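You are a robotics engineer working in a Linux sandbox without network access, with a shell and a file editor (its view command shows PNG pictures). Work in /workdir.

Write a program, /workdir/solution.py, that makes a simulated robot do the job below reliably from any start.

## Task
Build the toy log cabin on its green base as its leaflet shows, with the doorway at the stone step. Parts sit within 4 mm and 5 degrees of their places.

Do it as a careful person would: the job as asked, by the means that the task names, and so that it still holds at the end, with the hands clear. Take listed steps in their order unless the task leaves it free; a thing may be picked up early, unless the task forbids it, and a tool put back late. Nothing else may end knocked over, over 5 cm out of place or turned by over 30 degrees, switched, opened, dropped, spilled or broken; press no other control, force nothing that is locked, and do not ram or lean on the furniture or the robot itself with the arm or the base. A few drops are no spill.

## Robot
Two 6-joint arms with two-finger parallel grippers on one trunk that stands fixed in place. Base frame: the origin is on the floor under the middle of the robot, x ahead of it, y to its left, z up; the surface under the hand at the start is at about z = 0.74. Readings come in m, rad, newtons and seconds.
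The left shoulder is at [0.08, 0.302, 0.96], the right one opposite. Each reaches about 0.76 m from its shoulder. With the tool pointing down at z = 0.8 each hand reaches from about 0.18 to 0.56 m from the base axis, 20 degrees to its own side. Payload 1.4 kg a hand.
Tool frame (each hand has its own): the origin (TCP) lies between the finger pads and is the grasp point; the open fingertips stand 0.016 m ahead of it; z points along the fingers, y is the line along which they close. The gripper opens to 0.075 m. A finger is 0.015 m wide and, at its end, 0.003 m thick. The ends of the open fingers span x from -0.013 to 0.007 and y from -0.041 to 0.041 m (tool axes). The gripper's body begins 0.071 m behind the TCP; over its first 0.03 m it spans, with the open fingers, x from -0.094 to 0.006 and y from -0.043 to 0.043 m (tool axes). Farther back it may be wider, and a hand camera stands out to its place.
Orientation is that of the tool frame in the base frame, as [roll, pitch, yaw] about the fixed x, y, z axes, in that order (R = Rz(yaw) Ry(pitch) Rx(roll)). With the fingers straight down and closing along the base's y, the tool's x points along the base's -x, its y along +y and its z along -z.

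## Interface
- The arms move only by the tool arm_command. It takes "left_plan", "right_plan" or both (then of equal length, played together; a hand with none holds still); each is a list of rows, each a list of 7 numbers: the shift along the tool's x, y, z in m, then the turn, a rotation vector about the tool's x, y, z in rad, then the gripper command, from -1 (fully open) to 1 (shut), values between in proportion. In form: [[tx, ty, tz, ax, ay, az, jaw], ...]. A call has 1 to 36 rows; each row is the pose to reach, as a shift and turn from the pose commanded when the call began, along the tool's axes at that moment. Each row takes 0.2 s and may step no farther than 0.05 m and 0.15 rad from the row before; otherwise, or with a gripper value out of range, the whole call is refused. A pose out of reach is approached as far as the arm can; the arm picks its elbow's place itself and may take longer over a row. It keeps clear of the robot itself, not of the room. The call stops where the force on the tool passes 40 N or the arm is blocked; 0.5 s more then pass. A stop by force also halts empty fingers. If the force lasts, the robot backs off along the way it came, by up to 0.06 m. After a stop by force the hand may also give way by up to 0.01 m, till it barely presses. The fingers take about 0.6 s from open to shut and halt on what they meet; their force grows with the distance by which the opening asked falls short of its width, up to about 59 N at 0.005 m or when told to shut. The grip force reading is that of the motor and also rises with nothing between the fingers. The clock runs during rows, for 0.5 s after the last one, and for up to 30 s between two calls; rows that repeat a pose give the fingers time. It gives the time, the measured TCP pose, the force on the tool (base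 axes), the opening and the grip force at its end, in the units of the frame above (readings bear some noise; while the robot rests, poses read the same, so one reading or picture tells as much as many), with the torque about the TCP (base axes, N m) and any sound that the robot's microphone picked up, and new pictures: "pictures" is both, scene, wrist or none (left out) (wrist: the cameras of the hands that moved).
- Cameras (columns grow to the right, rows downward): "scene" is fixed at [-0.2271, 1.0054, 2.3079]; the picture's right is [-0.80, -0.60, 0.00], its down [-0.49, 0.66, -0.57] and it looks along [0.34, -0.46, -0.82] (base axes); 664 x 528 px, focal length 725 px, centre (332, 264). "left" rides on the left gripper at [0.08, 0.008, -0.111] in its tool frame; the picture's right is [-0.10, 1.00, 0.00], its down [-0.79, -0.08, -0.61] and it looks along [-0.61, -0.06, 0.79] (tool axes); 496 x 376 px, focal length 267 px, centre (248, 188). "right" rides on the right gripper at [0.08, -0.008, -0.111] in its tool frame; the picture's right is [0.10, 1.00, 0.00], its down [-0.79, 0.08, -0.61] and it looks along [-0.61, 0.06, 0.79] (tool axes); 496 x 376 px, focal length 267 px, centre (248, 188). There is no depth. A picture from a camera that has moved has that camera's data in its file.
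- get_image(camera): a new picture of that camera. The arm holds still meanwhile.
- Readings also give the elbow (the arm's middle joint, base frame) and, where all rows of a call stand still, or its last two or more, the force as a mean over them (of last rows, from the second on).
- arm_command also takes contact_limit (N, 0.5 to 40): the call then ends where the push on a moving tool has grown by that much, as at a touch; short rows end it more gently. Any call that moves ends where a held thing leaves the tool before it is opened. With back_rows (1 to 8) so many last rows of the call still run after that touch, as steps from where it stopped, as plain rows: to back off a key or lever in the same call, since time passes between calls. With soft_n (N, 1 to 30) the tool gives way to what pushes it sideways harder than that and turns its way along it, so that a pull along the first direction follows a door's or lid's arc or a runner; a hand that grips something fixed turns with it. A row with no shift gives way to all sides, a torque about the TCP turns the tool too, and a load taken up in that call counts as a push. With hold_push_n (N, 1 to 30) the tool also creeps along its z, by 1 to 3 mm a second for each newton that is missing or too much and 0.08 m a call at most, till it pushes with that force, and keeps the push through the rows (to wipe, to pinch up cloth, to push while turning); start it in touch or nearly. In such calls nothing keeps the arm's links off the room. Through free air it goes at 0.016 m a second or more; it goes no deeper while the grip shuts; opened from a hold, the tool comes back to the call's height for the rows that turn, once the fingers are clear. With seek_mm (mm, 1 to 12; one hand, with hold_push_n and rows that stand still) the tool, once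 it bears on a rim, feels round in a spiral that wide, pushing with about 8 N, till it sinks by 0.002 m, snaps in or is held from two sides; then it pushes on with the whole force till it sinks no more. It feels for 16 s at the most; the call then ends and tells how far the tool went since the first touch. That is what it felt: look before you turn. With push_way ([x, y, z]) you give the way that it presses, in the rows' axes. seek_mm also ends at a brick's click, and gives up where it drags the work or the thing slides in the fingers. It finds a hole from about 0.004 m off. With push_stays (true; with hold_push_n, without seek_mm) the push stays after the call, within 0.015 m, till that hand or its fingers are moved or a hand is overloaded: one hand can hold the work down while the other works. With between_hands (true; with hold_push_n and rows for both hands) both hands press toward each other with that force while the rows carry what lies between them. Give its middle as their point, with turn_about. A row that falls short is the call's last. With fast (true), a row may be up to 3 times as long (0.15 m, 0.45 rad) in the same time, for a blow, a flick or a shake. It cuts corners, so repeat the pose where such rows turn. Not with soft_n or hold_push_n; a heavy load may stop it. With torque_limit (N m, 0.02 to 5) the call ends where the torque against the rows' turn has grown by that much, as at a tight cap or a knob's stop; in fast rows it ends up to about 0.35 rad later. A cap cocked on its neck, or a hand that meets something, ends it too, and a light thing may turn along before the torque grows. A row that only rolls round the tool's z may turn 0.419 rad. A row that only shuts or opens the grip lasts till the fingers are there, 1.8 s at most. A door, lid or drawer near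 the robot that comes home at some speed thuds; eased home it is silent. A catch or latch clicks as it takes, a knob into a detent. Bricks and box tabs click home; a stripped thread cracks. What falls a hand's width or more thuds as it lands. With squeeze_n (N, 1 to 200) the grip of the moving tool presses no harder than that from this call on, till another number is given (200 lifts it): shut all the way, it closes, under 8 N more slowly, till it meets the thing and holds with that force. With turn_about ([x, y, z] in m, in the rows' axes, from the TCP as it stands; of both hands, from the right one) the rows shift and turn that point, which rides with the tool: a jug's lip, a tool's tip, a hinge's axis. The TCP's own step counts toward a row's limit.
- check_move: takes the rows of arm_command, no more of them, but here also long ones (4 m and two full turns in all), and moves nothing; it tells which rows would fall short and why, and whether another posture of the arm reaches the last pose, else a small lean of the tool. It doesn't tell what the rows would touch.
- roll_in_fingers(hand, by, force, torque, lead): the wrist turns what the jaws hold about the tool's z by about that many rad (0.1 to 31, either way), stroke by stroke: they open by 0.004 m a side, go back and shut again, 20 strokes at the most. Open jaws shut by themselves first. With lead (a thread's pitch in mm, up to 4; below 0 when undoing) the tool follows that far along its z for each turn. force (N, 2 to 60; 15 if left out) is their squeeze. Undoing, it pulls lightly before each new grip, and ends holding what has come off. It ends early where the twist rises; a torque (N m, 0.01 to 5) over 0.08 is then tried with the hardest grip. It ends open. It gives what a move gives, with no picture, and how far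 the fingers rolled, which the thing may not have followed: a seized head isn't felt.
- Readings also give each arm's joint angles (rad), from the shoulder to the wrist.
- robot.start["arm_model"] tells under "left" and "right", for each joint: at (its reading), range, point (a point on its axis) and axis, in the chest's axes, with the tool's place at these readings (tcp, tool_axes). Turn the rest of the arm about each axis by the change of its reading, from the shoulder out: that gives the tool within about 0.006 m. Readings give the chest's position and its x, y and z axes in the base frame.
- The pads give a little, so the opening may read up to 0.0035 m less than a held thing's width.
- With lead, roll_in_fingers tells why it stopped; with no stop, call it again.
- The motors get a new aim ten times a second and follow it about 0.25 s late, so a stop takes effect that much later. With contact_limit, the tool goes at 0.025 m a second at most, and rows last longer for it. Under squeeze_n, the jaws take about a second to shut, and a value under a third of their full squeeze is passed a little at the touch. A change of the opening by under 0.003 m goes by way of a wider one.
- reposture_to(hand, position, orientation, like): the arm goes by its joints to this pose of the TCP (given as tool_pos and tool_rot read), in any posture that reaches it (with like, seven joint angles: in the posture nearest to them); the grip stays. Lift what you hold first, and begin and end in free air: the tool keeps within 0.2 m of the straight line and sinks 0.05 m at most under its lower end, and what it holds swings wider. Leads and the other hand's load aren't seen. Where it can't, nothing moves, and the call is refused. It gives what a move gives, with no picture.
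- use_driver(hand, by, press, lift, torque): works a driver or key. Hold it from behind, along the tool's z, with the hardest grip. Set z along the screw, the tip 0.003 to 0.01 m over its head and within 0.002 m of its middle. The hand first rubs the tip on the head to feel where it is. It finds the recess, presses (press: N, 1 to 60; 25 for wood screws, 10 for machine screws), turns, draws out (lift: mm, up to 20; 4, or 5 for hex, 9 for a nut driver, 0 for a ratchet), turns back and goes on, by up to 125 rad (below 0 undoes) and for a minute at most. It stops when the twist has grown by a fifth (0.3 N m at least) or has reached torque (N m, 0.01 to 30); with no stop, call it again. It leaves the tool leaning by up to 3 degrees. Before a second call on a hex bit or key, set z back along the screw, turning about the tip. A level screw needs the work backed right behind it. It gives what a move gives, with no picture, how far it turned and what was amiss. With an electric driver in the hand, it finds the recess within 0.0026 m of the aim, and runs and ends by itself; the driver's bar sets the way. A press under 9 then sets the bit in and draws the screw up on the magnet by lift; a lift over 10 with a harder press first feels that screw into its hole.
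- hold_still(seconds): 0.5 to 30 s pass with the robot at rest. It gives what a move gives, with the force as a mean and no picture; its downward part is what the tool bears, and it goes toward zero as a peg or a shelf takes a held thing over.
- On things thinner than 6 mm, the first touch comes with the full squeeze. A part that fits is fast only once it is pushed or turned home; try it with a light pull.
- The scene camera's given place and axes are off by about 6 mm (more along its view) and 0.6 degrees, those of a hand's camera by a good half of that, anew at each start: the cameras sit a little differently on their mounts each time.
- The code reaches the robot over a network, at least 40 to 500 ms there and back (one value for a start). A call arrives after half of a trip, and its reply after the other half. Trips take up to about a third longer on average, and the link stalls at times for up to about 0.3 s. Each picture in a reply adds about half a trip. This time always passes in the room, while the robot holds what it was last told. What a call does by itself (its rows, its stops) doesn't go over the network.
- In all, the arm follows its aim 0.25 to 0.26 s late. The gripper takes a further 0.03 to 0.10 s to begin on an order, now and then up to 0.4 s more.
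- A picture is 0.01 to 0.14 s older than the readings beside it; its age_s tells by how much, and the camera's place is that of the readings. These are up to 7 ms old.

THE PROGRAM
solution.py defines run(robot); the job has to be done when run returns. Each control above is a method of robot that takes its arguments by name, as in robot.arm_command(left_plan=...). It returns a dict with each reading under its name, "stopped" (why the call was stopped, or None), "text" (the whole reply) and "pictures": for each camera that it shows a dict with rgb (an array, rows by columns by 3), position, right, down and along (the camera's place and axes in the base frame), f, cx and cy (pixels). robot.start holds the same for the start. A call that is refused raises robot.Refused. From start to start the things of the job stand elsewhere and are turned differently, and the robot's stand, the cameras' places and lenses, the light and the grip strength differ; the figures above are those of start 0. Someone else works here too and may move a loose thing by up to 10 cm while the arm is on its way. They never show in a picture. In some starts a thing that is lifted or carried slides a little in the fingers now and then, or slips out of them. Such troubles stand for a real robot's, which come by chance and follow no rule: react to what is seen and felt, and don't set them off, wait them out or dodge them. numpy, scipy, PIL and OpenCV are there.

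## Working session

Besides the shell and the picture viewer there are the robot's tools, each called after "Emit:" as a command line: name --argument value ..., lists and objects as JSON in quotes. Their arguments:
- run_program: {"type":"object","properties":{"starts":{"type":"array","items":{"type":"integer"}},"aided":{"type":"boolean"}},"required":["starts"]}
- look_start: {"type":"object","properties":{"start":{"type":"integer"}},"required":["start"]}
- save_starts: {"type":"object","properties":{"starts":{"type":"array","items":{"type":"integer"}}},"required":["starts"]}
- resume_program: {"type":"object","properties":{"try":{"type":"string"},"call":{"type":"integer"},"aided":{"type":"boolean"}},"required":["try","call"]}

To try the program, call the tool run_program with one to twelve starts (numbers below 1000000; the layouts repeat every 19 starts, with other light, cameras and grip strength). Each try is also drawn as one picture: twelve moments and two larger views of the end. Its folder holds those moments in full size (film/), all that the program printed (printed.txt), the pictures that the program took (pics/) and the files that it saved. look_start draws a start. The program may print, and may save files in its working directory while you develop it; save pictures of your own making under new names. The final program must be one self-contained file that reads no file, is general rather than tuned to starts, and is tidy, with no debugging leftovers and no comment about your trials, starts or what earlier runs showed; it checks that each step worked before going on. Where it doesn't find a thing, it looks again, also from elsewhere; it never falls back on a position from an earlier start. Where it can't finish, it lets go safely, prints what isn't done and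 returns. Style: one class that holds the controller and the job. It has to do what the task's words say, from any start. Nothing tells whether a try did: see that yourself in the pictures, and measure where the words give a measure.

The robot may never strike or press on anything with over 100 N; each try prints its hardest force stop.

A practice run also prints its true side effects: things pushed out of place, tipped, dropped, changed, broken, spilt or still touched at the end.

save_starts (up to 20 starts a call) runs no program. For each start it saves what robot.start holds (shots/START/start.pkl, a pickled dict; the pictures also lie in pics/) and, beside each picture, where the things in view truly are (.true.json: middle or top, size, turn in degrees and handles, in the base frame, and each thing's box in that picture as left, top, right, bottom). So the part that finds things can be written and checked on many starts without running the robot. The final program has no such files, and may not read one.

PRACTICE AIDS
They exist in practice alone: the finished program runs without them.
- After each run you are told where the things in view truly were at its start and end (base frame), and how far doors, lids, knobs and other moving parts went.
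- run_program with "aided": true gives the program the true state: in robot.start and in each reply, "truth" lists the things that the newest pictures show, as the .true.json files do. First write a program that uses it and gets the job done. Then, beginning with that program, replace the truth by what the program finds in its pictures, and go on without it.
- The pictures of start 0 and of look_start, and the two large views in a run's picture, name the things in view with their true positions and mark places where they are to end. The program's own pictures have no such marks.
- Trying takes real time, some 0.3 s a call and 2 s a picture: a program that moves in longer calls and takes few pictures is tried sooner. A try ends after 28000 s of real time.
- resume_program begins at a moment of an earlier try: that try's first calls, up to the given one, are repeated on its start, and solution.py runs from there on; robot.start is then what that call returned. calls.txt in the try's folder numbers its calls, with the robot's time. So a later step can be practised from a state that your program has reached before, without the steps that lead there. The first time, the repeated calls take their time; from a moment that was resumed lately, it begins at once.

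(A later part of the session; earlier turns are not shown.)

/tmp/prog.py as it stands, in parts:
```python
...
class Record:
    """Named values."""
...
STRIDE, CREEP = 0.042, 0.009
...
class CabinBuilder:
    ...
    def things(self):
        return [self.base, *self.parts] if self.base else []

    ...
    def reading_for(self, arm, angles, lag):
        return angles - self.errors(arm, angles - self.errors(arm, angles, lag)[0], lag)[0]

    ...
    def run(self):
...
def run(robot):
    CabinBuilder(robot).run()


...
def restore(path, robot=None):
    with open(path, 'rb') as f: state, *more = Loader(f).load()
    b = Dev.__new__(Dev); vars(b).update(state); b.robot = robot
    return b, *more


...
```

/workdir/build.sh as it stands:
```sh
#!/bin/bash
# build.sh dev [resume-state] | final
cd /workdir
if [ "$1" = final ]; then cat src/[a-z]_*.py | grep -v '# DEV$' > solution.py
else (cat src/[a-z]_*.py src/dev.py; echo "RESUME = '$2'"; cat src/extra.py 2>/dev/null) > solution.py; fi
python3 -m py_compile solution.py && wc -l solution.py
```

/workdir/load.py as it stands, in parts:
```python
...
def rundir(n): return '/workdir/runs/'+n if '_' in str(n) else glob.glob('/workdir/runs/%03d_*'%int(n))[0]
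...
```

```bash
cd /workdir; cat load.py; cat > mock.py <<'EOF'
from load import *
import time
# dry run of the job logic: the arm goes where it is told and pictures confirm what is believed
class Mock(Dev):
    def drive(self, arm, path, step=STRIDE, look=True, focus=None, free=True):
        self.robot.calls+=1
        arm.angles=self.reading_for(arm,np.array(path[-1]),arm.lag)
        if look:
            for p in self.things(): p.support=1
        return True
    def set_fingers(self, arm, opening):
        arm.opening=opening; arm.width=arm.held.grip.width-0.001 if arm.held else opening
d=rundir(sys.argv[1]); f=sorted(glob.glob(d+'/st/seat%02d_*'%int(sys.argv[2])))[0]
b=restore(f,Record(calls=0,Refused=KeyError))[0]; b.__class__=Mock; b.saving=False; b.lines=[]; b.survey=lambda:None
t=time.time(); b.run(); print('\n'.join(l[:170] for l in b.lines if l.split()[2] in ('plan','lower','aim','BLOCKED')),time.time()-t)
EOF
python3 mock.py 018_start40 0
```

```text
import os; os.environ["OMP_NUM_THREADS"]=os.environ["OPENBLAS_NUM_THREADS"]="1"
import glob,pickle,time,sys
_src=''.join(open(f).read() for f in sorted(glob.glob('/workdir/src/[a-z]_*.py'))+['/workdir/src/dev.py'])
open('/tmp/prog.py','w').write(_src)
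exec(compile(_src,'/tmp/prog.py','exec'))
from mont import mont
Dev.saving=False; Dev.quiet=False
PAL=np.array([(200,120,60),(0,200,0),(0,200,255),(0,70,150),(0,0,255),(128,128,128)],np.uint8)
def rundir(n): return '/workdir/runs/'+n if '_' in str(n) else glob.glob('/workdir/runs/%03d_*'%int(n))[0]
def picture(run,n):
    b,arm,p,focus=restore(rundir(run)+'/st/%03d.pkl'%n); p['rgb']=cv2.imdecode(p['rgb'],1); b.n-=1; return b,arm,p,focus
def crop(run,n,box,k,gamma=0.6):
    b,arm,p,f=picture(run,n); x0,y0,x1,y1=box
    im=(255*(p['rgb'][y0:y1,x0:x1,::-1]/255.)**gamma).astype(np.uint8)
    return cv2.resize(im,None,fx=k,fy=k,interpolation=cv2.INTER_CUBIC)
c0 p11 plan long log left 1.2 [0.56, 0.281] (-12, 0, 0, 20, 8, 0) seat 0
c0 p11 travel 1 0
c1 p11 miss [ 0.7 -0.   1.9  0.   0.  -0. ] [ 0.1 -0.   0.3  0.   0.  -0. ]
c1 p11 miss [ 0.7 -0.   1.9  0.   0.  -0. ] [ 0.1 -0.   0.3  0.   0.  -0. ]
c1 p11 miss [10.8 -0.  29.9  0.   0.  -0. ] [ 4.3 -0.  19.9  0.   0.  -0. ]
c2 p11 miss [ 0.1  0.  -0.   0.1  0.  -0. ] [ 0.1  0.  -0.   0.1  0.  -0. ]
c2 p11 miss [ 0.1  0.  -0.   0.1  0.  -0. ] [ 0.1  0.  -0.   0.1  0.  -0. ]
c2 p11 gripped 20.0 of 21.0
c3 p11 travel 1 0
c4 p11 miss [ -0.8  -1.4 -18.   -0.5   0.3  -0. ] [-5.2 -8.8 -9.  -0.7  1.6 -0. ]
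c4 p11 miss [ -0.8  -1.4 -18.   -0.5   0.3  -0. ] [-5.2 -8.8 -9.  -0.7  1.6 -0. ]
c5 p11 miss [-0.   0.1  0.  -0.8  0.5 -0. ] [-0.   0.1  0.  -0.3  0.6 -0. ]
c6 p11 miss [-0.   0.1  0.  -0.8  0.5 -0. ] [-0.   0.1  0.  -0.3  0.6 -0. ]
c6 p11 miss [-0.   0.1  0.  -0.8  0.5 -0. ] [-0.   0.1  0.  -0.3  0.6 -0. ]
c8 p11 lower [0.021, -0.065] [ 0.6  1.   0.2  1.1 -0.6  0. ] 1
c8 p11 centre [-0.6 -1.  -0.  -0.   0.  -0. ]
c8 p11 miss [-0.6 -1.   0.  -0.  -0.  -0. ] [-0.5 -0.8  0.   0.   0.  -0. ]
c9 p11 seated long log [0.6 1.  0.  0.  0.  0. ] [0.0, 0.0] 1
c9 p11 plan short log left 0.2 [0.355, 0.416] (0, 0, 90, 0, 0, 0) seat 1
c9 p11 travel 1 0
c10 p11 miss [ 0. -0.  2.  0.  0.  0.] [ 0.  -0.   0.3  0.   0.   0. ]
c10 p11 miss [ 0. -0.  2.  0.  0.  0.] [ 0.  -0.   0.3  0.   0.   0. ]
c10 p11 miss [ 0.  -0.  31.8  0.   0.   0. ] [ 0.  -0.  21.2  0.   0.   0. ]
c11 p11 miss [ 0.2 -0.2  0.  -0.9 -0.9  0.2] [ 0.1 -0.1  0.  -0.4 -0.4  0.1]
c11 p11 miss [ 0.2 -0.2  0.  -0.9 -0.9  0.2] [ 0.1 -0.1  0.  -0.4 -0.4  0.1]
c11 p11 gripped 53.0 of 54.0
c12 p11 travel 1 0
c13 p11 miss [ -1.   -1.8 -18.   -0.6   0.3  -0. ] [-5.2 -9.6 -9.  -0.9  0.7 -0. ]
c13 p11 miss [ -1.   -1.8 -18.   -0.6   0.3  -0. ] [-5.2 -9.6 -9.  -0.9  0.7 -0. ]
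c14 p11 miss [-0.   0.   0.  -0.8  0.4 -0. ] [-0.   0.   0.  -0.3  0.2 -0. ]
c15 p11 miss [-0.   0.   0.  -0.8  0.4 -0. ] [-0.   0.   0.  -0.3  0.2 -0. ]
c15 p11 miss [-0.   0.   0.  -0.8  0.4 -0. ] [-0.   0.   0.  -0.3  0.2 -0. ]
c17 p11 lower [0.03, -0.039] [ 0.7  1.2  0.2  1.2 -0.6  0. ] 1
c17 p11 centre [-0.7 -1.2 -0.  -0.   0.  -0. ]
c17 p11 miss [-0.7 -1.2  0.  -0.  -0.  -0. ] [-0.6 -1.  -0.   0.   0.  -0. ]
c19 p11 centre [-0.  -0.1  0.  -0.   0.  -0.1]
c19 p11 miss [-0.  -0.1  0.  -0.  -0.  -0.1] [-0.  -0.1 -0.   0.   0.  -0. ]
c20 p11 seated short log [0.  0.1 0.  0.  0.  0.1] [0.] 1
c20 p11 plan short log left 0.4 [0.445, 0.389] (0, 0, 90, 20, 0, 0) seat 2
c20 p11 travel 1 0
c21 p11 miss [ 0.7  0.   1.9 -0.  -0.   0. ] [ 0.1  0.   0.3 -0.  -0.   0. ]
c21 p11 miss [ 0.7  0.   1.9 -0.  -0.   0. ] [ 0.1  0.   0.3 -0.  -0.   0. ]
c21 p11 miss [10.9  0.  29.9 -0.  -0.   0. ] [ 4.4  0.  19.9 -0.  -0.   0. ]
c22 p11 miss [-0.1  0.2  0.   1.   0.4 -0.2] [-0.   0.1  0.   0.5  0.1 -0.1]
c22 p11 miss [-0.1  0.2  0.   1.   0.4 -0.2] [-0.   0.1  0.   0.5  0.1 -0.1]
c22 p11 gripped 53.0 of 54.0
c23 p11 travel 2 0
c24 p11 miss [  1.2   1.3 -18.    0.5  -0.4  -0. ] [ 6.5  6.9 -9.   0.7 -0.9 -0. ]
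c24 p11 miss [  1.2   1.3 -18.    0.5  -0.4  -0. ] [ 6.5  6.9 -9.   0.7 -0.9 -0. ]
c25 p11 miss [-0.  -0.   0.   0.7 -0.6 -0.1] [-0.  -0.   0.   0.2 -0.3 -0.1]
c26 p11 miss [-0.  -0.   0.   0.7 -0.6 -0.1] [-0.  -0.   0.   0.2 -0.3 -0.1]
c26 p11 miss [-0.  -0.   0.   0.7 -0.6 -0.1] [-0.  -0.   0.   0.2 -0.3 -0.1]
c28 p11 lower [0.003, 0.028] [-0.9 -0.9  0.2 -0.9  0.8  0.1] 1
c28 p11 centre [ 0.9  0.9 -0.   0.  -0.  -0.1]
c28 p11 miss [ 0.9  0.9  0.   0.   0.  -0.1] [ 0.7  0.7 -0.   0.   0.  -0. ]
c29 p11 seated long log [0.6 0.9 0.  0.  0.  0. ] [0.0, 0.0] 1
c29 p11 seated short log [ 0.   0.1 -0.   0.   0.   0.1] [-0.] 1
c29 p11 seated short log [-0.9 -0.9  0.   0.   0.   0.1] [0.] 1
c29 p11 travel 1 0
c30 p11 seated long log [0.5 0.8 0.  0.  0.  0. ] [0.0, 0.0] 1
c30 p11 seated short log [0.  0.1 0.  0.  0.  0.1] [0.] 1
c30 p11 seated short log [-0.8 -0.8  0.   0.   0.   0.1] [0.] 1
c30 p11 plan medium log right 0.8 [0.382, -0.211] (-18, 0, 0, 20, 0, 0) seat 3
c30 p11 travel 1 0
c31 p11 travel 1 0
c32 p11 plan medium log right 0.8 [0.394, -0.31] (-18, 0, 0, 20, 0, 0) seat 3
c32 p11 travel 1 0
c33 p11 plan medium log right 0.8 [0.398, -0.143] (-18, 0, 0, 20, 0, 0) seat 3
c33 p11 travel 1 0
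c34 p11 miss [0.7 0.  1.9 0.  0.  0. ] [0.1 0.  0.3 0.  0.  0. ]
c34 p11 miss [0.7 0.  1.9 0.  0.  0. ] [0.1 0.  0.3 0.  0.  0. ]
c34 p11 miss [10.9  0.  29.9  0.   0.   0. ] [ 4.3  0.  19.9  0.   0.   0. ]
c35 p11 miss [ 0.1  0.   0.  -0.1 -0.4  0. ] [ 0.   0.   0.  -0.  -0.1  0. ]
c35 p11 miss [ 0.1  0.   0.  -0.1 -0.4  0. ] [ 0.   0.   0.  -0.  -0.1  0. ]
c35 p11 gripped 20.0 of 21.0
c36 p11 travel 2 0
c37 p11 miss [  1.1   1.1 -18.    0.4  -0.4   0. ] [ 6.9  6.7 -9.   0.6 -1.8  0. ]
c37 p11 miss [  1.1   1.1 -18.    0.4  -0.4   0. ] [ 6.9  6.7 -9.   0.6 -1.8  0. ]
c38 p11 miss [-0.1 -0.   0.   0.7 -0.7  0. ] [-0.1 -0.   0.   0.2 -0.7  0. ]
c39 p11 miss [-0.1 -0.   0.   0.7 -0.7  0. ] [-0.1 -0.   0.   0.2 -0.7  0. ]
c39 p11 miss [-0.1 -0.   0.   0.7 -0.7  0. ] [-0.1 -0.   0.   0.2 -0.7  0. ]
c41 p11 lower [0.074, 0.009] [-0.7 -0.8  0.2 -0.9  0.9 -0. ] 1
c41 p11 centre [ 0.8  0.8 -0.   0.  -0.   0. ]
c41 p11 miss [ 0.8  0.8  0.  -0.  -0.   0. ] [ 0.7  0.6 -0.   0.   0.   0. ]
c42 p11 seated medium log [-0.8 -0.8  0.   0.   0.  -0. ] [0.0, 0.0] 1
c42 p11 plan medium log right 0.0 [0.382, -0.211] (-3, 0, 0, 10, 0, 0) seat 4
c42 p11 travel 2 0
c43 p11 miss [ 0.3  0.   2.   0.   0.  -0. ] [ 0.   0.   0.3  0.   0.  -0. ]
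c43 p11 miss [ 0.3  0.   2.   0.   0.  -0. ] [ 0.   0.   0.3  0.   0.  -0. ]
c43 p11 miss [ 5.5  0.  31.3  0.   0.  -0. ] [ 2.2  0.  20.9  0.   0.  -0. ]
c44 p11 miss [ 0.  -0.   0.  -0.1 -0.3  0. ] [ 0.  -0.   0.  -0.1 -0.1  0. ]
c44 p11 miss [ 0.  -0.   0.  -0.1 -0.3  0. ] [ 0.  -0.   0.  -0.1 -0.1  0. ]
c44 p11 gripped 20.0 of 21.0
c45 p11 travel 2 0
c46 p11 miss [  1.5   0.9 -18.    0.3  -0.6   0. ] [ 9.3  5.7 -9.   0.5 -2.5  0. ]
c46 p11 miss [  1.5   0.9 -18.    0.3  -0.6   0. ] [ 9.3  5.7 -9.   0.5 -2.5  0. ]
c47 p11 miss [-0.1  0.   0.   0.5 -0.9  0. ] [-0.2  0.   0.   0.2 -0.9  0. ]
c48 p11 miss [-0.1  0.   0.   0.5 -0.9  0. ] [-0.2  0.   0.   0.2 -0.9  0. ]
c48 p11 miss [-0.1  0.   0.   0.5 -0.9  0. ] [-0.2  0.   0.   0.2 -0.9  0. ]
c50 p11 lower [0.117, -0.022] [-1.  -0.7  0.2 -0.7  1.2 -0. ] 1
c50 p11 centre [ 1.2  0.6 -0.   0.  -0.   0.2]
c50 p11 miss [ 1.2  0.6  0.  -0.  -0.   0.2] [1.  0.5 0.  0.  0.  0.1]
c52 p11 centre [ 0. -0. -0.  0. -0. -0.]
c52 p11 miss [ 0. -0.  0.  0.  0. -0.] [ 0. -0.  0.  0.  0. -0.]
c53 p11 seated medium log [-0.  0.  0.  0.  0.  0.] [0.0, 0.0] 1
c53 p11 seated medium log [-0.8 -0.7  0.   0.   0.  -0. ] [0.0, 0.0] 1
c53 p11 travel 1 0
c54 p11 seated medium log [-0.  0.  0.  0.  0. -0.] [0.0, 0.0] 1
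c54 p11 seated medium log [-0.7 -0.7  0.   0.   0.  -0. ] [0.0, 0.0] 1
c54 p11 plan long log left 0.9 [0.411, 0.252] (-12, 0, 0, 20, 8, 0) seat 5
c54 p11 travel 1 0
c55 p11 travel 1 0
c56 p11 miss [ 0.7  0.   1.9 -0.  -0.   0. ] [ 0.1  0.   0.3 -0.  -0.   0. ]
c56 p11 miss [ 0.7  0.   1.9 -0.  -0.   0. ] [ 0.1  0.   0.3 -0.  -0.   0. ]
c56 p11 miss [10.9  0.  29.9 -0.  -0.   0. ] [ 4.3  0.  19.9 -0.  -0.   0. ]
c57 p11 miss [ 0.1  0.1  0.   0.3 -0.2 -0.1] [ 0.   0.   0.   0.2 -0.1 -0. ]
c57 p11 miss [ 0.1  0.1  0.   0.3 -0.2 -0.1] [ 0.   0.   0.   0.2 -0.1 -0. ]
c57 p11 gripped 20.0 of 21.0
c58 p11 travel 3 0
c59 p11 miss [  0.7   1.3 -18.    0.5  -0.3  -0. ] [ 4.6  7.7 -9.   0.7 -1.6 -0. ]
c59 p11 miss [  0.7   1.3 -18.    0.5  -0.3  -0. ] [ 4.6  7.7 -9.   0.7 -1.6 -0. ]
c60 p11 miss [ 0.  -0.1  0.   1.  -0.6 -0. ] [ 0.  -0.1  0.   0.3 -0.7 -0. ]
c61 p11 miss [ 0.  -0.1  0.   1.  -0.6 -0. ] [ 0.  -0.1  0.   0.3 -0.7 -0. ]
c61 p11 miss [ 0.  -0.1  0.   1.  -0.6 -0. ] [ 0.  -0.1  0.   0.3 -0.7 -0. ]
c63 p11 lower [-0.017, 0.074] [-0.6 -0.9  0.2 -1.2  0.7  0. ] 1
c63 p11 centre [ 0.5  0.9 -0.   0.  -0.  -0.1]
c63 p11 miss [ 0.5  0.9  0.   0.   0.  -0.1] [ 0.4  0.8  0.   0.   0.  -0.1]
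c64 p11 seated long log [-0.5 -0.9  0.   0.   0.   0.1] [0.0, 0.0] 1
c64 p11 plan short log left 1.0 [0.413, 0.53] (0, 0, 90, 30, 0, 0) seat 6
c64 p11 travel 27 3
c65 p11 miss [ 1.   0.   1.7 -0.   0.   0. ] [ 0.1  0.   0.2 -0.   0.   0. ]
c65 p11 miss [ 1.   0.   1.7 -0.   0.   0. ] [ 0.1  0.   0.2 -0.   0.   0. ]
c65 p11 miss [16.   0.  27.5 -0.   0.   0. ] [ 6.4  0.  18.3 -0.   0.   0. ]
c66 p11 miss [-0.1  0.2  0.   0.9  0.2 -0.1] [-0.1  0.1  0.   0.5  0.1 -0.1]
c66 p11 miss [-0.1  0.2  0.   0.9  0.2 -0.1] [-0.1  0.1  0.   0.5  0.1 -0.1]
c66 p11 gripped 53.0 of 54.0
c67 p11 travel 27 25
c68 p11 miss [  1.    1.5 -18.    0.6  -0.4  -0. ] [ 5.5  7.9 -9.   0.9 -0.9 -0. ]
c68 p11 miss [  1.    1.5 -18.    0.6  -0.4  -0. ] [ 5.5  7.9 -9.   0.9 -0.9 -0. ]
c69 p11 miss [-0.  -0.   0.   1.1 -0.7 -0.1] [-0.  -0.   0.   0.4 -0.4 -0.1]
c70 p11 miss [-0.  -0.   0.   1.1 -0.7 -0.1] [-0.  -0.   0.   0.4 -0.4 -0.1]
c70 p11 miss [-0.  -0.   0.   1.1 -0.7 -0.1] [-0.  -0.   0.   0.4 -0.4 -0.1]
c72 p11 lower [0.034, 0.01] [-0.7 -1.1  0.2 -1.4  0.9  0.1] 1
c72 p11 centre [ 0.7  1.2 -0.   0.  -0.  -0.1]
c72 p11 miss [ 0.7  1.2  0.   0.   0.  -0.1] [ 0.6  1.  -0.   0.   0.  -0. ]
c73 p11 seated short log [-0.7 -1.2  0.   0.   0.   0.1] [0.] 1
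c73 p11 plan short log left 4.3 [0.658, 0.357] (-20, 0, 0, 30, 0, 0) seat 7
c73 p11 travel 2 0
c74 p11 miss [ 1.  -0.   1.7 -0.   0.   0. ] [ 0.1 -0.   0.2 -0.   0.   0. ]
c74 p11 miss [ 1.  -0.   1.7 -0.   0.   0. ] [ 0.1 -0.   0.2 -0.   0.   0. ]
c74 p11 miss [15.9 -0.  27.5 -0.   0.   0. ] [ 6.4 -0.  18.4 -0.   0.   0. ]
c75 p11 miss [ 0.1  0.1 -0.   0.1 -0.7 -0. ] [ 0.1  0.  -0.   0.  -0.3 -0. ]
c75 p11 miss [ 0.1  0.1 -0.   0.1 -0.7 -0. ] [ 0.1  0.  -0.   0.  -0.3 -0. ]
c75 p11 gripped 20.0 of 21.0
c76 p11 travel 3 0
c77 p11 miss [  0.9   1.3 -18.    0.5  -0.4  -0. ] [ 4.9  6.8 -9.   0.7 -0.8 -0. ]
c77 p11 miss [  0.9   1.3 -18.    0.5  -0.4  -0. ] [ 4.9  6.8 -9.   0.7 -0.8 -0. ]
c78 p11 miss [ 0.  -0.1  0.   1.  -0.7 -0. ] [ 0.  -0.1  0.   0.3 -0.3 -0. ]
c79 p11 miss [ 0.  -0.1  0.   1.  -0.7 -0. ] [ 0.  -0.1  0.   0.3 -0.3 -0. ]
c79 p11 miss [ 0.  -0.1  0.   1.  -0.7 -0. ] [ 0.  -0.1  0.   0.3 -0.3 -0. ]
c81 p11 lower [-0.04, 0.059] [-0.7 -0.9  0.2 -1.2  0.9  0. ] 1
c81 p11 centre [ 0.7  0.9 -0.   0.  -0.  -0. ]
c81 p11 miss [ 0.7  0.9  0.   0.   0.  -0. ] [ 0.6  0.7 -0.   0.   0.  -0. ]
c82 p11 seated long log [-0.5 -0.9  0.   0.   0.   0.1] [0.0, 0.0] 1
c82 p11 seated short log [-0.6 -1.1  0.   0.   0.   0.1] [0.] 1
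c82 p11 seated short log [-0.7 -0.9  0.   0.   0.   0. ] [0.] 1
c82 p11 travel 1 0
c83 p11 seated long log [-0.4 -0.8  0.   0.   0.   0.1] [0.0, -0.0] 1
c83 p11 seated short log [-0.6 -1.   0.   0.   0.   0.1] [0.] 1
c83 p11 seated short log [-0.7 -0.8  0.   0.   0.   0. ] [0.] 1
c83 p11 plan medium log right 0.9 [0.394, -0.31] (-3, 0, 0, 20, 8, 0) seat 8
c83 p11 travel 1 0
c84 p11 travel 1 0
c85 p11 miss [ 0.7 -0.   1.9 -0.   0.  -0. ] [ 0.1 -0.   0.3 -0.   0.  -0. ]
c85 p11 miss [ 0.7 -0.   1.9 -0.   0.  -0. ] [ 0.1 -0.   0.3 -0.   0.  -0. ]
c85 p11 miss [10.9 -0.  29.9 -0.   0.  -0. ] [ 4.4 -0.  19.9 -0.   0.  -0. ]
c86 p11 miss [ 0.1  0.   0.   0.  -0.4  0. ] [ 0.   0.   0.   0.  -0.2  0. ]
c86 p11 miss [ 0.1  0.   0.   0.  -0.4  0. ] [ 0.   0.   0.   0.  -0.2  0. ]
c86 p11 gripped 20.0 of 21.0
c87 p11 travel 3 0
c88 p11 miss [  1.    0.9 -18.    0.4  -0.4   0. ] [ 6.3  5.5 -9.   0.5 -1.9  0. ]
c88 p11 miss [  1.    0.9 -18.    0.4  -0.4   0. ] [ 6.3  5.5 -9.   0.5 -1.9  0. ]
c89 p11 miss [-0.1 -0.   0.   0.8 -0.9  0. ] [-0.1 -0.   0.   0.3 -0.9  0. ]
c90 p11 miss [-0.1 -0.   0.   0.8 -0.9  0. ] [-0.1 -0.   0.   0.3 -0.9  0. ]
c90 p11 miss [-0.1 -0.   0.   0.8 -0.9  0. ] [-0.1 -0.   0.   0.3 -0.9  0. ]
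c92 p11 lower [0.094, 0.01] [-0.7 -0.7  0.2 -1.   1.1 -0. ] 1
c92 p11 centre [ 1.   0.7 -0.   0.  -0.   0. ]
c92 p11 miss [ 1.   0.7  0.  -0.  -0.   0. ] [0.8 0.6 0.  0.  0.  0. ]
c93 p11 seated medium log [-1.  -0.7  0.   0.   0.  -0. ] [0.0, 0.0] 1
c93 p11 plan medium log right 0.0 [0.378, -0.26] (-3, 0, 0, 10, 0, 0) seat 9
c93 p11 travel 3 0
c94 p11 miss [ 0.3  0.   2.  -0.   0.   0. ] [ 0.   0.   0.3 -0.   0.   0. ]
c94 p11 miss [ 0.3  0.   2.  -0.   0.   0. ] [ 0.   0.   0.3 -0.   0.   0. ]
c94 p11 miss [ 5.5  0.  31.3 -0.   0.   0. ] [ 2.2  0.  20.9 -0.   0.   0. ]
c95 p11 miss [ 0.   0.1  0.  -0.  -0.3 -0. ] [ 0.   0.   0.  -0.  -0.1 -0. ]
c95 p11 miss [ 0.   0.1  0.  -0.  -0.3 -0. ] [ 0.   0.   0.  -0.  -0.1 -0. ]
c95 p11 gripped 20.0 of 21.0
c96 p11 travel 3 0
c97 p11 miss [  1.3   0.8 -18.    0.3  -0.6   0. ] [ 8.1  5.  -9.   0.5 -2.5  0. ]
c97 p11 miss [  1.3   0.8 -18.    0.3  -0.6   0. ] [ 8.1  5.  -9.   0.5 -2.5  0. ]
c98 p11 miss [-0.  -0.   0.   1.9 -0.3 -0. ] [-0.1 -0.   0.   0.6 -0.3 -0. ]
c99 p11 miss [-0.  -0.   0.   1.9 -0.3 -0. ] [-0.1 -0.   0.   0.6 -0.3 -0. ]
c99 p11 miss [-0.  -0.   0.   1.9 -0.3 -0. ] [-0.1 -0.   0.   0.6 -0.3 -0. ]
c101 p11 lower [0.038, 0.023] [-1.  -0.6  0.2 -2.1  0.6  0. ] 1
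c101 p11 centre [ 1.1  0.6 -0.   0.  -0.   0.1]
c101 p11 miss [ 1.1  0.6  0.  -0.  -0.   0.1] [0.9 0.5 0.  0.  0.  0.1]
c102 p11 seated medium log [-1.  -0.6  0.   0.   0.  -0. ] [0.0, -0.0] 1
c102 p11 seated medium log [-1.1 -0.6  0.   0.   0.  -0.1] [0.0, 0.0] 1
c102 p11 travel 1 0
c103 p11 seated medium log [-0.9 -0.6  0.   0.   0.  -0. ] [0.0, 0.0] 1
c103 p11 seated medium log [-1.1 -0.5  0.   0.   0.  -0.1] [0.0, 0.0] 1
c103 p11 plan long log left 0.9 [0.47, 0.242] (-12, 0, 0, 20, 8, 0) seat 10
c103 p11 travel 1 0
c104 p11 travel 1 0
c105 p11 miss [ 0.7  0.   1.9 -0.  -0.   0. ] [ 0.1  0.   0.3 -0.  -0.   0. ]
c105 p11 miss [ 0.7  0.   1.9 -0.  -0.   0. ] [ 0.1  0.   0.3 -0.  -0.   0. ]
c105 p11 miss [10.9  0.  29.9 -0.  -0.   0. ] [ 4.4  0.  19.9 -0.  -0.   0. ]
c106 p11 miss [-0.1  0.4  0.1  1.7  0.8 -0.3] [-0.1  0.2  0.1  0.8  0.3 -0.2]
c106 p11 miss [-0.1  0.4  0.1  1.7  0.8 -0.3] [-0.1  0.2  0.1  0.8  0.3 -0.2]
c106 p11 gripped 20.0 of 21.0
c107 p11 travel 4 0
c108 p11 miss [  0.6   1.1 -18.    0.5  -0.3  -0. ] [ 3.9  6.6 -9.   0.7 -1.6 -0. ]
c108 p11 miss [  0.6   1.1 -18.    0.5  -0.3  -0. ] [ 3.9  6.6 -9.   0.7 -1.6 -0. ]
c109 p11 miss [ 0.  -0.1  0.   1.1 -0.7 -0. ] [ 0.  -0.1  0.   0.4 -0.8 -0. ]
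c110 p11 miss [ 0.  -0.1  0.   1.1 -0.7 -0. ] [ 0.  -0.1  0.   0.4 -0.8 -0. ]
c110 p11 miss [ 0.  -0.1  0.   1.1 -0.7 -0. ] [ 0.  -0.1  0.   0.4 -0.8 -0. ]
c112 p11 lower [-0.012, 0.081] [-0.5 -0.8  0.2 -1.4  0.8  0. ] 1
c112 p11 centre [ 0.5  1.2 -0.   0.  -0.   0.1]
c112 p11 miss [ 0.5  1.2  0.  -0.  -0.   0.1] [0.4 1.  0.  0.  0.  0.1]
c113 p11 seated long log [-0.5 -1.2  0.   0.   0.  -0.1] [0.0, 0.0] 1
c113 p11 plan long log left 0.0 [0.348, 0.246] (-12, 0, 0, 10, 0, 0) seat 11
c113 p11 travel 3 0
c114 p11 miss [ 0.3  0.   2.  -0.  -0.   0. ] [ 0.   0.   0.3 -0.  -0.   0. ]
c114 p11 miss [ 0.3  0.   2.  -0.  -0.   0. ] [ 0.   0.   0.3 -0.  -0.   0. ]
c114 p11 miss [ 5.5  0.  31.3 -0.  -0.   0. ] [ 2.2  0.  20.9 -0.  -0.   0. ]
c115 p11 miss [-0.   0.   0.   0.2  0.  -0. ] [-0.   0.   0.   0.1  0.  -0. ]
c115 p11 miss [-0.   0.   0.   0.2  0.  -0. ] [-0.   0.   0.   0.1  0.  -0. ]
c115 p11 gripped 20.0 of 21.0
c116 p11 travel 4 0
c117 p11 miss [  0.9   1.1 -18.    0.5  -0.4  -0. ] [ 5.3  7.  -9.   0.8 -2.1 -0. ]
c117 p11 miss [  0.9   1.1 -18.    0.5  -0.4  -0. ] [ 5.3  7.  -9.   0.8 -2.1 -0. ]
c118 p11 miss [-0.  -0.   0.   1.7 -0.1  0. ] [-0.  -0.   0.   0.6 -0.1  0. ]
c119 p11 miss [-0.  -0.   0.   1.7 -0.1  0. ] [-0.  -0.   0.   0.6 -0.1  0. ]
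c119 p11 miss [-0.  -0.   0.   1.7 -0.1  0. ] [-0.  -0.   0.   0.6 -0.1  0. ]
c121 p11 lower [0.014, 0.02] [-0.6 -0.9  0.2 -2.   0.3  0. ] 1
c121 p11 centre [ 0.6  1.3 -0.   0.  -0.   0.1]
c121 p11 miss [ 0.6  1.3  0.  -0.  -0.   0.1] [ 0.5  1.1 -0.   0.   0.   0.1]
c123 p11 centre [ 0.  0. -0.  0. -0. -0.]
c123 p11 miss [ 0.  0.  0.  0.  0. -0.] [ 0.  0. -0.  0.  0. -0.]
c124 p11 seated long log [-0.5 -1.1  0.   0.   0.  -0.1] [0.0, -0.0] 1
c124 p11 seated long log [-0. -0.  0.  0.  0.  0.] [0.0, 0.0] 1
c124 p11 travel 1 0
c125 p11 seated long log [-0.4 -1.   0.   0.   0.  -0.1] [0.0, 0.0] 1
c125 p11 seated long log [-0. -0.  0.  0.  0. -0.] [0.0, -0.0] 1
c125 p11 plan gable right 1.0 [0.476, -0.37] (-14, 0, 0, 30, 0, 0) seat 12
c125 p11 travel 1 0
c126 p11 travel 1 0
c127 p11 miss [ 1.  -0.   1.7 -0.   0.   0. ] [ 0.1 -0.   0.2 -0.   0.   0. ]
c127 p11 miss [ 1.  -0.   1.7 -0.   0.   0. ] [ 0.1 -0.   0.2 -0.   0.   0. ]
c127 p11 miss [23.2 -0.  40.2 -0.   0.   0. ] [ 9.3 -0.  26.8 -0.   0.   0. ]
c128 p11 miss [ 0.1 -0.   0.1  0.2 -0.6 -0.1] [ 0.  -0.   0.   0.1 -0.2 -0.1]
c128 p11 miss [ 0.1 -0.   0.1  0.2 -0.6 -0.1] [ 0.  -0.   0.   0.1 -0.2 -0.1]
c128 p11 gripped 16.8 of 17.8
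c129 p11 travel 4 0
c130 p11 miss [  0.9   0.9 -18.    0.4  -0.4   0. ] [ 5.4  6.5 -9.   1.2 -1.8  0. ]
c130 p11 miss [  0.9   0.9 -18.    0.4  -0.4   0. ] [ 5.4  6.5 -9.   1.2 -1.8  0. ]
c131 p11 miss [-0.1 -0.   0.   1.  -1.   0. ] [-0.1 -0.1  0.   0.7 -1.   0. ]
c132 p11 miss [-0.1 -0.   0.   1.  -1.   0. ] [-0.1 -0.1  0.   0.7 -1.   0. ]
c132 p11 miss [-0.1 -0.   0.   1.  -1.   0. ] [-0.1 -0.1  0.   0.7 -1.   0. ]
c134 p11 lower [0.088, 0.034] [-0.6 -0.7  0.2 -1.2  1.2 -0. ] 1
c134 p11 centre [ 0.8  0.7 -0.   0.  -0.   0. ]
c134 p11 miss [ 0.8  0.7  0.  -0.  -0.   0. ] [ 0.7  1.2 -0.   0.   0.   0. ]
c136 p11 centre [ 0.1 -0.  -0.   0.  -0.   0. ]
c136 p11 miss [ 0.1 -0.   0.  -0.  -0.   0. ] [ 0.1 -0.   0.   0.   0.   0. ]
c137 p11 seated gable [-0.1  0.   0.   0.   0.  -0. ] [0.0, 0.0] 1
c137 p11 plan gable right 0.7 [0.622, -0.433] (-14, 0, 0, 20, 0, 0) seat 13
c137 p11 travel 5 0
c138 p11 miss [ 0.7 -0.   1.9 -0.   0.   0. ] [ 0.1 -0.   0.3 -0.   0.   0. ]
c138 p11 miss [ 0.7 -0.   1.9 -0.   0.   0. ] [ 0.1 -0.   0.3 -0.   0.   0. ]
c138 p11 miss [15.8 -0.  43.6 -0.   0.   0. ] [ 6.3 -0.  29.1 -0.   0.   0. ]
c139 p11 miss [ 0.4  0.  -0.   0.2 -1.6 -0.1] [ 0.1  0.  -0.   0.1 -0.7 -0. ]
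c139 p11 miss [ 0.4  0.  -0.   0.2 -1.6 -0.1] [ 0.1  0.  -0.   0.1 -0.7 -0. ]
c139 p11 gripped 16.8 of 17.8
c140 p11 travel 4 0
c141 p11 miss [ -1.2  -0.8 -18.   -0.4   0.6   0. ] [-7.3 -5.7 -9.  -1.   2.4  0. ]
c141 p11 miss [ -1.2  -0.8 -18.   -0.4   0.6   0. ] [-7.3 -5.7 -9.  -1.   2.4  0. ]
c142 p11 miss [ 0.1  0.   0.  -0.9  1.3  0. ] [ 0.2  0.   0.  -0.6  1.3  0. ]
c143 p11 miss [ 0.1  0.   0.  -0.9  1.3  0. ] [ 0.2  0.   0.  -0.6  1.3  0. ]
c143 p11 miss [ 0.1  0.   0.  -0.9  1.3  0. ] [ 0.2  0.   0.  -0.6  1.3  0. ]
c143 p11 miss [ 0.1  0.   0.  -0.9  1.3  0. ] [ 0.2  0.   0.  -0.6  1.3  0. ]
c145 p11 lower [-0.144, -0.006] [ 0.8  0.6  0.2  1.  -1.6 -0. ] 1
c145 p11 centre [-1.1 -0.6 -0.  -0.   0.   0. ]
c145 p11 miss [-1.1 -0.6  0.   0.   0.   0. ] [-0.9 -1.1  0.   0.   0.   0. ]
c147 p11 centre [-0.1  0.  -0.  -0.   0.   0. ]
c147 p11 miss [-0.1  0.   0.   0.   0.   0. ] [-0.1  0.   0.   0.   0.   0. ]
c148 p11 seated gable [-0.1  0.  -0.   0.   0.  -0. ] [0.0, -0.0] 1
c148 p11 seated gable [ 0.1 -0.   0.   0.   0.  -0. ] [0.0, 0.0] 1
c148 p11 travel 1 0
c149 p11 seated gable [-0.1  0.   0.   0.   0.  -0. ] [0.0, 0.0] 1
c149 p11 seated gable [ 0.1 -0.   0.   0.   0.  -0. ] [0.0, 0.0] 1
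c149 p11 plan ridge beam left 7.8 [0.666, 0.216] (0, 0, 90, 40, 0, 0) seat 14
c149 p11 travel 1 0
c150 p11 travel 1 0
c151 p11 miss [ 1.3 -0.   1.5  0.   0.  -0. ] [ 0.2 -0.   0.2  0.   0.  -0. ]
c151 p11 miss [ 1.3 -0.   1.5  0.   0.  -0. ] [ 0.2 -0.   0.2  0.   0.  -0. ]
c151 p11 miss [17.1 -0.  19.6  0.   0.  -0. ] [ 6.8 -0.  13.1  0.   0.  -0. ]
c152 p11 miss [ 0.1 -0.1 -0.  -0.2 -0.6  0.1] [ 0.  -0.  -0.  -0.1 -0.2  0. ]
c152 p11 miss [ 0.1 -0.1 -0.  -0.2 -0.6  0.1] [ 0.  -0.  -0.  -0.1 -0.2  0. ]
c152 p11 gripped 5.5 of 6.5
c153 p11 travel 6 0
c154 p11 miss [ -1.4  -0.9 -18.   -1.3   1.   -0. ] [-5.9 -8.5 -9.  -2.2  2.9 -0. ]
c154 p11 miss [ -1.4  -0.9 -18.   -1.3   1.   -0. ] [-5.9 -8.5 -9.  -2.2  2.9 -0. ]
c155 p11 miss [-0.  -0.   0.2 -0.5  0.1 -0. ] [ 0.   0.   0.1 -0.4  0.2 -0. ]
c156 p11 miss [-0.  -0.   0.2 -0.5  0.1 -0. ] [ 0.   0.   0.1 -0.4  0.2 -0. ]
c156 p11 miss [-0.  -0.   0.2 -0.5  0.1 -0. ] [ 0.   0.   0.1 -0.4  0.2 -0. ]
c158 p11 lower [-0.013, -0.004] [-0.1  0.7  7.2  0.1  0.2  0. ] 1
c158 p11 miss [-0.3 -1.2 -0.7 -0.4  0.1 -0. ] [-1.  -1.7 -0.2 -0.2  0.2 -0. ]
c158 p11 miss [-0.3 -1.2 -0.7 -0.4  0.1 -0. ] [-1.  -1.7 -0.2 -0.2  0.2 -0. ]
c159 p11 miss [ 0.2  0.2 -1.4 -0.1 -0.  -0.1] [ 0.  -0.1 -0.5 -0.1  0.1 -0.2]
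c160 p11 miss [ 0.2  0.2 -1.4 -0.1 -0.  -0.1] [ 0.  -0.1 -0.5 -0.1  0.1 -0.2]
c160 p11 miss [ 0.2  0.2 -1.4 -0.1 -0.  -0.1] [ 0.  -0.1 -0.5 -0.1  0.1 -0.2]
c162 p11 lower [-0.01, 0.064] [ 0.6  0.8 -1.   0.6 -0.4  0.1] 1
c162 p11 centre [-0.6 -1.   0.  -0.   0.  -0.1]
c162 p11 miss [-0.6 -1.   0.  -0.  -0.  -0.1] [-0.5 -0.8  0.   0.   0.  -0.1]
c163 p11 seated ridge beam [0.6 1.  0.  0.  0.  0.1] [0.0, 0.0] 1
c163 p11 travel 1 0
c164 p11 seated ridge beam [0.6 0.9 0.  0.  0.  0.1] [0.0, 0.0] 1
c164 p11 plan roof panel right 6.5 [0.532, -0.204] (0, -15, 90, 55, 0, 0) seat 15
c164 p11 travel 1 0
c165 p11 travel 1 0
c166 p11 miss [ 1.6  0.   1.1  0.   0.  -0. ] [ 0.2  0.   0.2  0.   0.  -0. ]
c166 p11 miss [ 1.6  0.   1.1  0.   0.  -0. ] [ 0.2  0.   0.2  0.   0.  -0. ]
c166 p11 miss [18.1  0.  12.7  0.   0.  -0. ] [ 7.2  0.   8.4  0.   0.  -0. ]
c167 p11 miss [ 0.   0.1  0.   0.   0.1 -0. ] [ 0.   0.1  0.   0.   0.  -0. ]
c167 p11 miss [ 0.   0.1  0.   0.   0.1 -0. ] [ 0.   0.1  0.   0.   0.  -0. ]
c167 p11 gripped 4.4 of 5.4
c168 p11 travel 6 0
c169 p11 miss [  2.4 -11.7 -12.7  -0.3  -0.2   0.1] [ 6.8 -6.7 -6.8 -0.9 -1.7 -0.1]
c169 p11 miss [  2.4 -11.7 -12.7  -0.3  -0.2   0.1] [ 6.8 -6.7 -6.8 -0.9 -1.7 -0.1]
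c170 p11 miss [ 0.   0.1 -0.  -0.7 -0.3  0.3] [ 0.   0.1  0.  -0.3 -0.6  0.2]
c171 p11 miss [ 0.   0.1 -0.  -0.7 -0.3  0.3] [ 0.   0.1  0.  -0.3 -0.6  0.2]
c171 p11 miss [ 0.   0.1 -0.  -0.7 -0.3  0.3] [ 0.   0.1  0.  -0.3 -0.6  0.2]
c173 p11 lower [-0.011, -0.1] [-0.9  1.6  0.5  1.2  0.6 -0.5] 1
c173 p11 centre [ 0.9 -1.2 -0.  -0.  -0.   0.1]
c173 p11 miss [ 0.9 -1.   0.7 -0.   0.   0.1] [ 0.7 -1.  -0.   0.   0.   0.1]
c175 p11 centre [ 0.1 -0.  -0.  -0.  -0.   0. ]
c175 p11 miss [ 0.1 -0.   0.  -0.   0.   0. ] [ 0.1 -0.   0.   0.   0.   0. ]
c176 p11 seated roof panel [-0.1  0.8 -0.1 -0.   0.  -0.3] [-0.0, -0.0] 1
c176 p11 plan roof panel right 1.0 [0.661, -0.174] (0, 0, 90, 30, 0, 0) seat 16
c176 p11 travel 6 0
c177 p11 miss [ 1.   0.   1.7  0.   0.  -0. ] [ 0.1  0.   0.2  0.   0.  -0. ]
c177 p11 miss [ 1.   0.   1.7  0.   0.  -0. ] [ 0.1  0.   0.2  0.   0.  -0. ]
c177 p11 miss [11.1  0.  19.1  0.   0.  -0. ] [ 4.4  0.  12.8  0.   0.  -0. ]
c178 p11 miss [ 0.1  0.1 -0.  -0.  -0.5  0. ] [ 0.   0.1 -0.  -0.  -0.2  0. ]
c178 p11 miss [ 0.1  0.1 -0.  -0.  -0.5  0. ] [ 0.   0.1 -0.  -0.  -0.2  0. ]
c178 p11 gripped 4.4 of 5.4
c179 p11 travel 7 0
c180 p11 miss [  1.2   8.9 -15.7  -0.6  -0.7  -0.4] [ 6.3 -3.6 -7.2 -1.  -3.2  0. ]
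c180 p11 miss [  1.2   8.9 -15.7  -0.6  -0.7  -0.4] [ 6.3 -3.6 -7.2 -1.  -3.2  0. ]
c181 p11 miss [ 0.  0.  0. -0. -0. -0.] [ 0.  0. -0. -0. -0.  0.]
c182 p11 miss [ 0.  0.  0. -0. -0. -0.] [ 0.  0. -0. -0. -0.  0.]
c182 p11 miss [ 0.  0.  0. -0. -0. -0.] [ 0.  0. -0. -0. -0.  0.]
c184 p11 lower [-0.011, -0.019] [-1.4  0.2  1.6  0.5  0.5  0.3] 1
c184 p11 centre [ 1.4 -1.2 -0.   0.  -0.  -0. ]
c184 p11 miss [ 1.4 -1.  -0.6  0.   0.  -0. ] [ 1.2 -1.  -0.   0.   0.  -0. ]
c186 p11 centre [ 0.1 -0.1 -0.   0.  -0.  -0.3]
c186 p11 miss [ 0.1 -0.1 -0.1  0.   0.1 -0.2] [ 0.1 -0.1  0.   0.   0.  -0.3]
c187 p11 seated roof panel [-0.1  0.7 -0.1 -0.   0.  -0.3] [0.0, 0.0] 1
c187 p11 seated roof panel [-0.1 -0.6  0.1 -0.  -0.   0.3] [-0.0, 0.0] 1
c187 p11 travel 5 0
c188 p11 seated roof panel [-0.1  0.7 -0.1 -0.   0.  -0.3] [0.0, -0.0] 1
c188 p11 seated roof panel [-0.1 -0.5  0.1 -0.  -0.   0.2] [0.0, 0.0] 1
c188 p11 plan chimney left 1.0 [0.53, 0.407] (0, 0, 0, 30, 0, 0) seat 17
c188 p11 travel 1 0
c189 p11 travel 1 0
c190 p11 miss [ 1.  -0.   1.7 -0.   0.   0. ] [ 0.1 -0.   0.2 -0.   0.   0. ]
c190 p11 miss [ 1.  -0.   1.7 -0.   0.   0. ] [ 0.1 -0.   0.2 -0.   0.   0. ]
c190 p11 miss [14.3 -0.  24.7 -0.   0.   0. ] [ 5.7 -0.  16.5 -0.   0.   0. ]
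c191 p11 miss [ 0.   0.2  0.   0.7 -0.7 -0.2] [ 0.   0.1  0.   0.4 -0.3 -0.1]
c191 p11 miss [ 0.   0.2  0.   0.7 -0.7 -0.2] [ 0.   0.1  0.   0.4 -0.3 -0.1]
c191 p11 gripped 25.0 of 26.0
c192 p11 travel 6 0
c193 p11 miss [  0.5  -0.4 -18.   -0.4  -0.6  -0. ] [ 5.2 -4.1 -9.  -0.8 -1.1 -0. ]
c193 p11 miss [  0.5  -0.4 -18.   -0.4  -0.6  -0. ] [ 5.2 -4.1 -9.  -0.8 -1.1 -0. ]
c194 p11 miss [-0.   0.   0.  -1.3 -1.8 -0.1] [-0.   0.1  0.  -0.6 -0.9 -0.1]
c195 p11 miss [-0.   0.   0.  -1.3 -1.8 -0.1] [-0.   0.1  0.  -0.6 -0.9 -0.1]
c195 p11 miss [-0.   0.   0.  -1.3 -1.8 -0.1] [-0.   0.1  0.  -0.6 -0.9 -0.1]
c197 p11 lower [0.004, -0.021] [-0.7  0.5  8.   1.6  2.1  0.1] 1
c197 p11 miss [ 1.1 -0.9 -4.  -1.8 -2.4 -0.1] [ 2.1 -1.7 -2.  -1.  -1.4 -0.1]
c197 p11 miss [ 1.1 -0.9 -4.  -1.8 -2.4 -0.1] [ 2.1 -1.7 -2.  -1.  -1.4 -0.1]
c198 p11 miss [-0.   0.1  0.  -1.8 -2.5 -0.2] [-0.   0.1  0.  -0.9 -1.2 -0.1]
c199 p11 miss [-0.   0.1  0.  -1.8 -2.5 -0.2] [-0.   0.1  0.  -0.9 -1.2 -0.1]
c199 p11 miss [-0.   0.1  0.  -1.8 -2.5 -0.2] [-0.   0.1  0.  -0.9 -1.2 -0.1]
c201 p11 lower [0.024, -0.086] [-0.2  0.1  0.5  1.8  2.5  0.2] 1
c201 p11 centre [ 1.  -0.6 -0.  -0.  -0.  -0.2]
c201 p11 miss [ 1.  -0.6  0.1  0.  -0.  -0.2] [ 0.8 -0.5  0.   0.   0.  -0. ]
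c202 p11 seated roof panel [-0.1  0.6 -0.1 -0.   0.  -0.2] [0.0, -0.0] 1
c202 p11 seated roof panel [-0.1 -0.5  0.1 -0.  -0.   0.2] [0.0, -0.0] 1
c202 p11 seated chimney [-1.   0.6  0.   0.   0.   0.2] [0.] 1
c202 p11 travel 1 0
c203 p11 seated roof panel [-0.   0.5 -0.1 -0.   0.  -0.2] [0.0, -0.0] 1
c203 p11 seated roof panel [-0.1 -0.4  0.1 -0.  -0.   0.2] [0.0, 0.0] 1
c203 p11 seated chimney [-1.   0.6  0.   0.   0.   0.2] [0.] 1
c203 p11 travel 1 0
c0 p11 plan long log left 1.2 [0.56, 0.281] (-12, 0, 0, 20, 8, 0) seat 0
c8 p11 lower [0.021, -0.065] [ 0.6  1.   0.2  1.1 -0.6  0. ] 1
c9 p11 plan short log left 0.2 [0.355, 0.416] (0, 0, 90, 0, 0, 0) seat 1
c17 p11 lower [0.03, -0.039] [ 0.7  1.2  0.2  1.2 -0.6  0. ] 1
c20 p11 plan short log left 0.4 [0.445, 0.389] (0, 0, 90, 20, 0, 0) seat 2
c28 p11 lower [0.003, 0.028] [-0.9 -0.9  0.2 -0.9  0.8  0.1] 1
c30 p11 plan medium log right 0.8 [0.382, -0.211] (-18, 0, 0, 20, 0, 0) seat 3
c32 p11 plan medium log right 0.8 [0.394, -0.31] (-18, 0, 0, 20, 0, 0) seat 3
c33 p11 plan medium log right 0.8 [0.398, -0.143] (-18, 0, 0, 20, 0, 0) seat 3
c41 p11 lower [0.074, 0.009] [-0.7 -0.8  0.2 -0.9  0.9 -0. ] 1
c42 p11 plan medium log right 0.0 [0.382, -0.211] (-3, 0, 0, 10, 0, 0) seat 4
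c50 p11 lower [0.117, -0.022] [-1.  -0.7  0.2 -0.7  1.2 -0. ] 1
c54 p11 plan long log left 0.9 [0.411, 0.252] (-12, 0, 0, 20, 8, 0) seat 5
c63 p11 lower [-0.017, 0.074] [-0.6 -0.9  0.2 -1.2  0.7  0. ] 1
c64 p11 plan short log left 1.0 [0.413, 0.53] (0, 0, 90, 30, 0, 0) seat 6
c72 p11 lower [0.034, 0.01] [-0.7 -1.1  0.2 -1.4  0.9  0.1] 1
c73 p11 plan short log left 4.3 [0.658, 0.357] (-20, 0, 0, 30, 0, 0) seat 7
c81 p11 lower [-0.04, 0.059] [-0.7 -0.9  0.2 -1.2  0.9  0. ] 1
c83 p11 plan medium log right 0.9 [0.394, -0.31] (-3, 0, 0, 20, 8, 0) seat 8
c92 p11 lower [0.094, 0.01] [-0.7 -0.7  0.2 -1.   1.1 -0. ] 1
c93 p11 plan medium log right 0.0 [0.378, -0.26] (-3, 0, 0, 10, 0, 0) seat 9
c101 p11 lower [0.038, 0.023] [-1.  -0.6  0.2 -2.1  0.6  0. ] 1
c103 p11 plan long log left 0.9 [0.47, 0.242] (-12, 0, 0, 20, 8, 0) seat 10
c112 p11 lower [-0.012, 0.081] [-0.5 -0.8  0.2 -1.4  0.8  0. ] 1
c113 p11 plan long log left 0.0 [0.348, 0.246] (-12, 0, 0, 10, 0, 0) seat 11
c121 p11 lower [0.014, 0.02] [-0.6 -0.9  0.2 -2.   0.3  0. ] 1
c125 p11 plan gable right 1.0 [0.476, -0.37] (-14, 0, 0, 30, 0, 0) seat 12
c134 p11 lower [0.088, 0.034] [-0.6 -0.7  0.2 -1.2  1.2 -0. ] 1
c137 p11 plan gable right 0.7 [0.622, -0.433] (-14, 0, 0, 20, 0, 0) seat 13
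c145 p11 lower [-0.144, -0.006] [ 0.8  0.6  0.2  1.  -1.6 -0. ] 1
c149 p11 plan ridge beam left 7.8 [0.666, 0.216] (0, 0, 90, 40, 0, 0) seat 14
c158 p11 lower [-0.013, -0.004] [-0.1  0.7  7.2  0.1  0.2  0. ] 1
c162 p11 lower [-0.01, 0.064] [ 0.6  0.8 -1.   0.6 -0.4  0.1] 1
c164 p11 plan roof panel right 6.5 [0.532, -0.204] (0, -15, 90, 55, 0, 0) seat 15
c173 p11 lower [-0.011, -0.1] [-0.9  1.6  0.5  1.2  0.6 -0.5] 1
c176 p11 plan roof panel right 1.0 [0.661, -0.174] (0, 0, 90, 30, 0, 0) seat 16
c184 p11 lower [-0.011, -0.019] [-1.4  0.2  1.6  0.5  0.5  0.3] 1
c188 p11 plan chimney left 1.0 [0.53, 0.407] (0, 0, 0, 30, 0, 0) seat 17
c197 p11 lower [0.004, -0.021] [-0.7  0.5  8.   1.6  2.1  0.1] 1
c201 p11 lower [0.024, -0.086] [-0.2  0.1  0.5  1.8  2.5  0.2] 1 63.31394863128662
```

```bash
cd /workdir; sed -i 's/b.saving=False; b.lines=\[\]/b.saving=False; b.quiet=True; b.lines=[]/' mock.py; rm -rf src_019; cp -r src src_019; ./build.sh dev; df -h /workdir | tail -1; du -sh runs
```

```text
2028 solution.py
/dev/vda        252G   16G   66G  20% /
15G	runs
```

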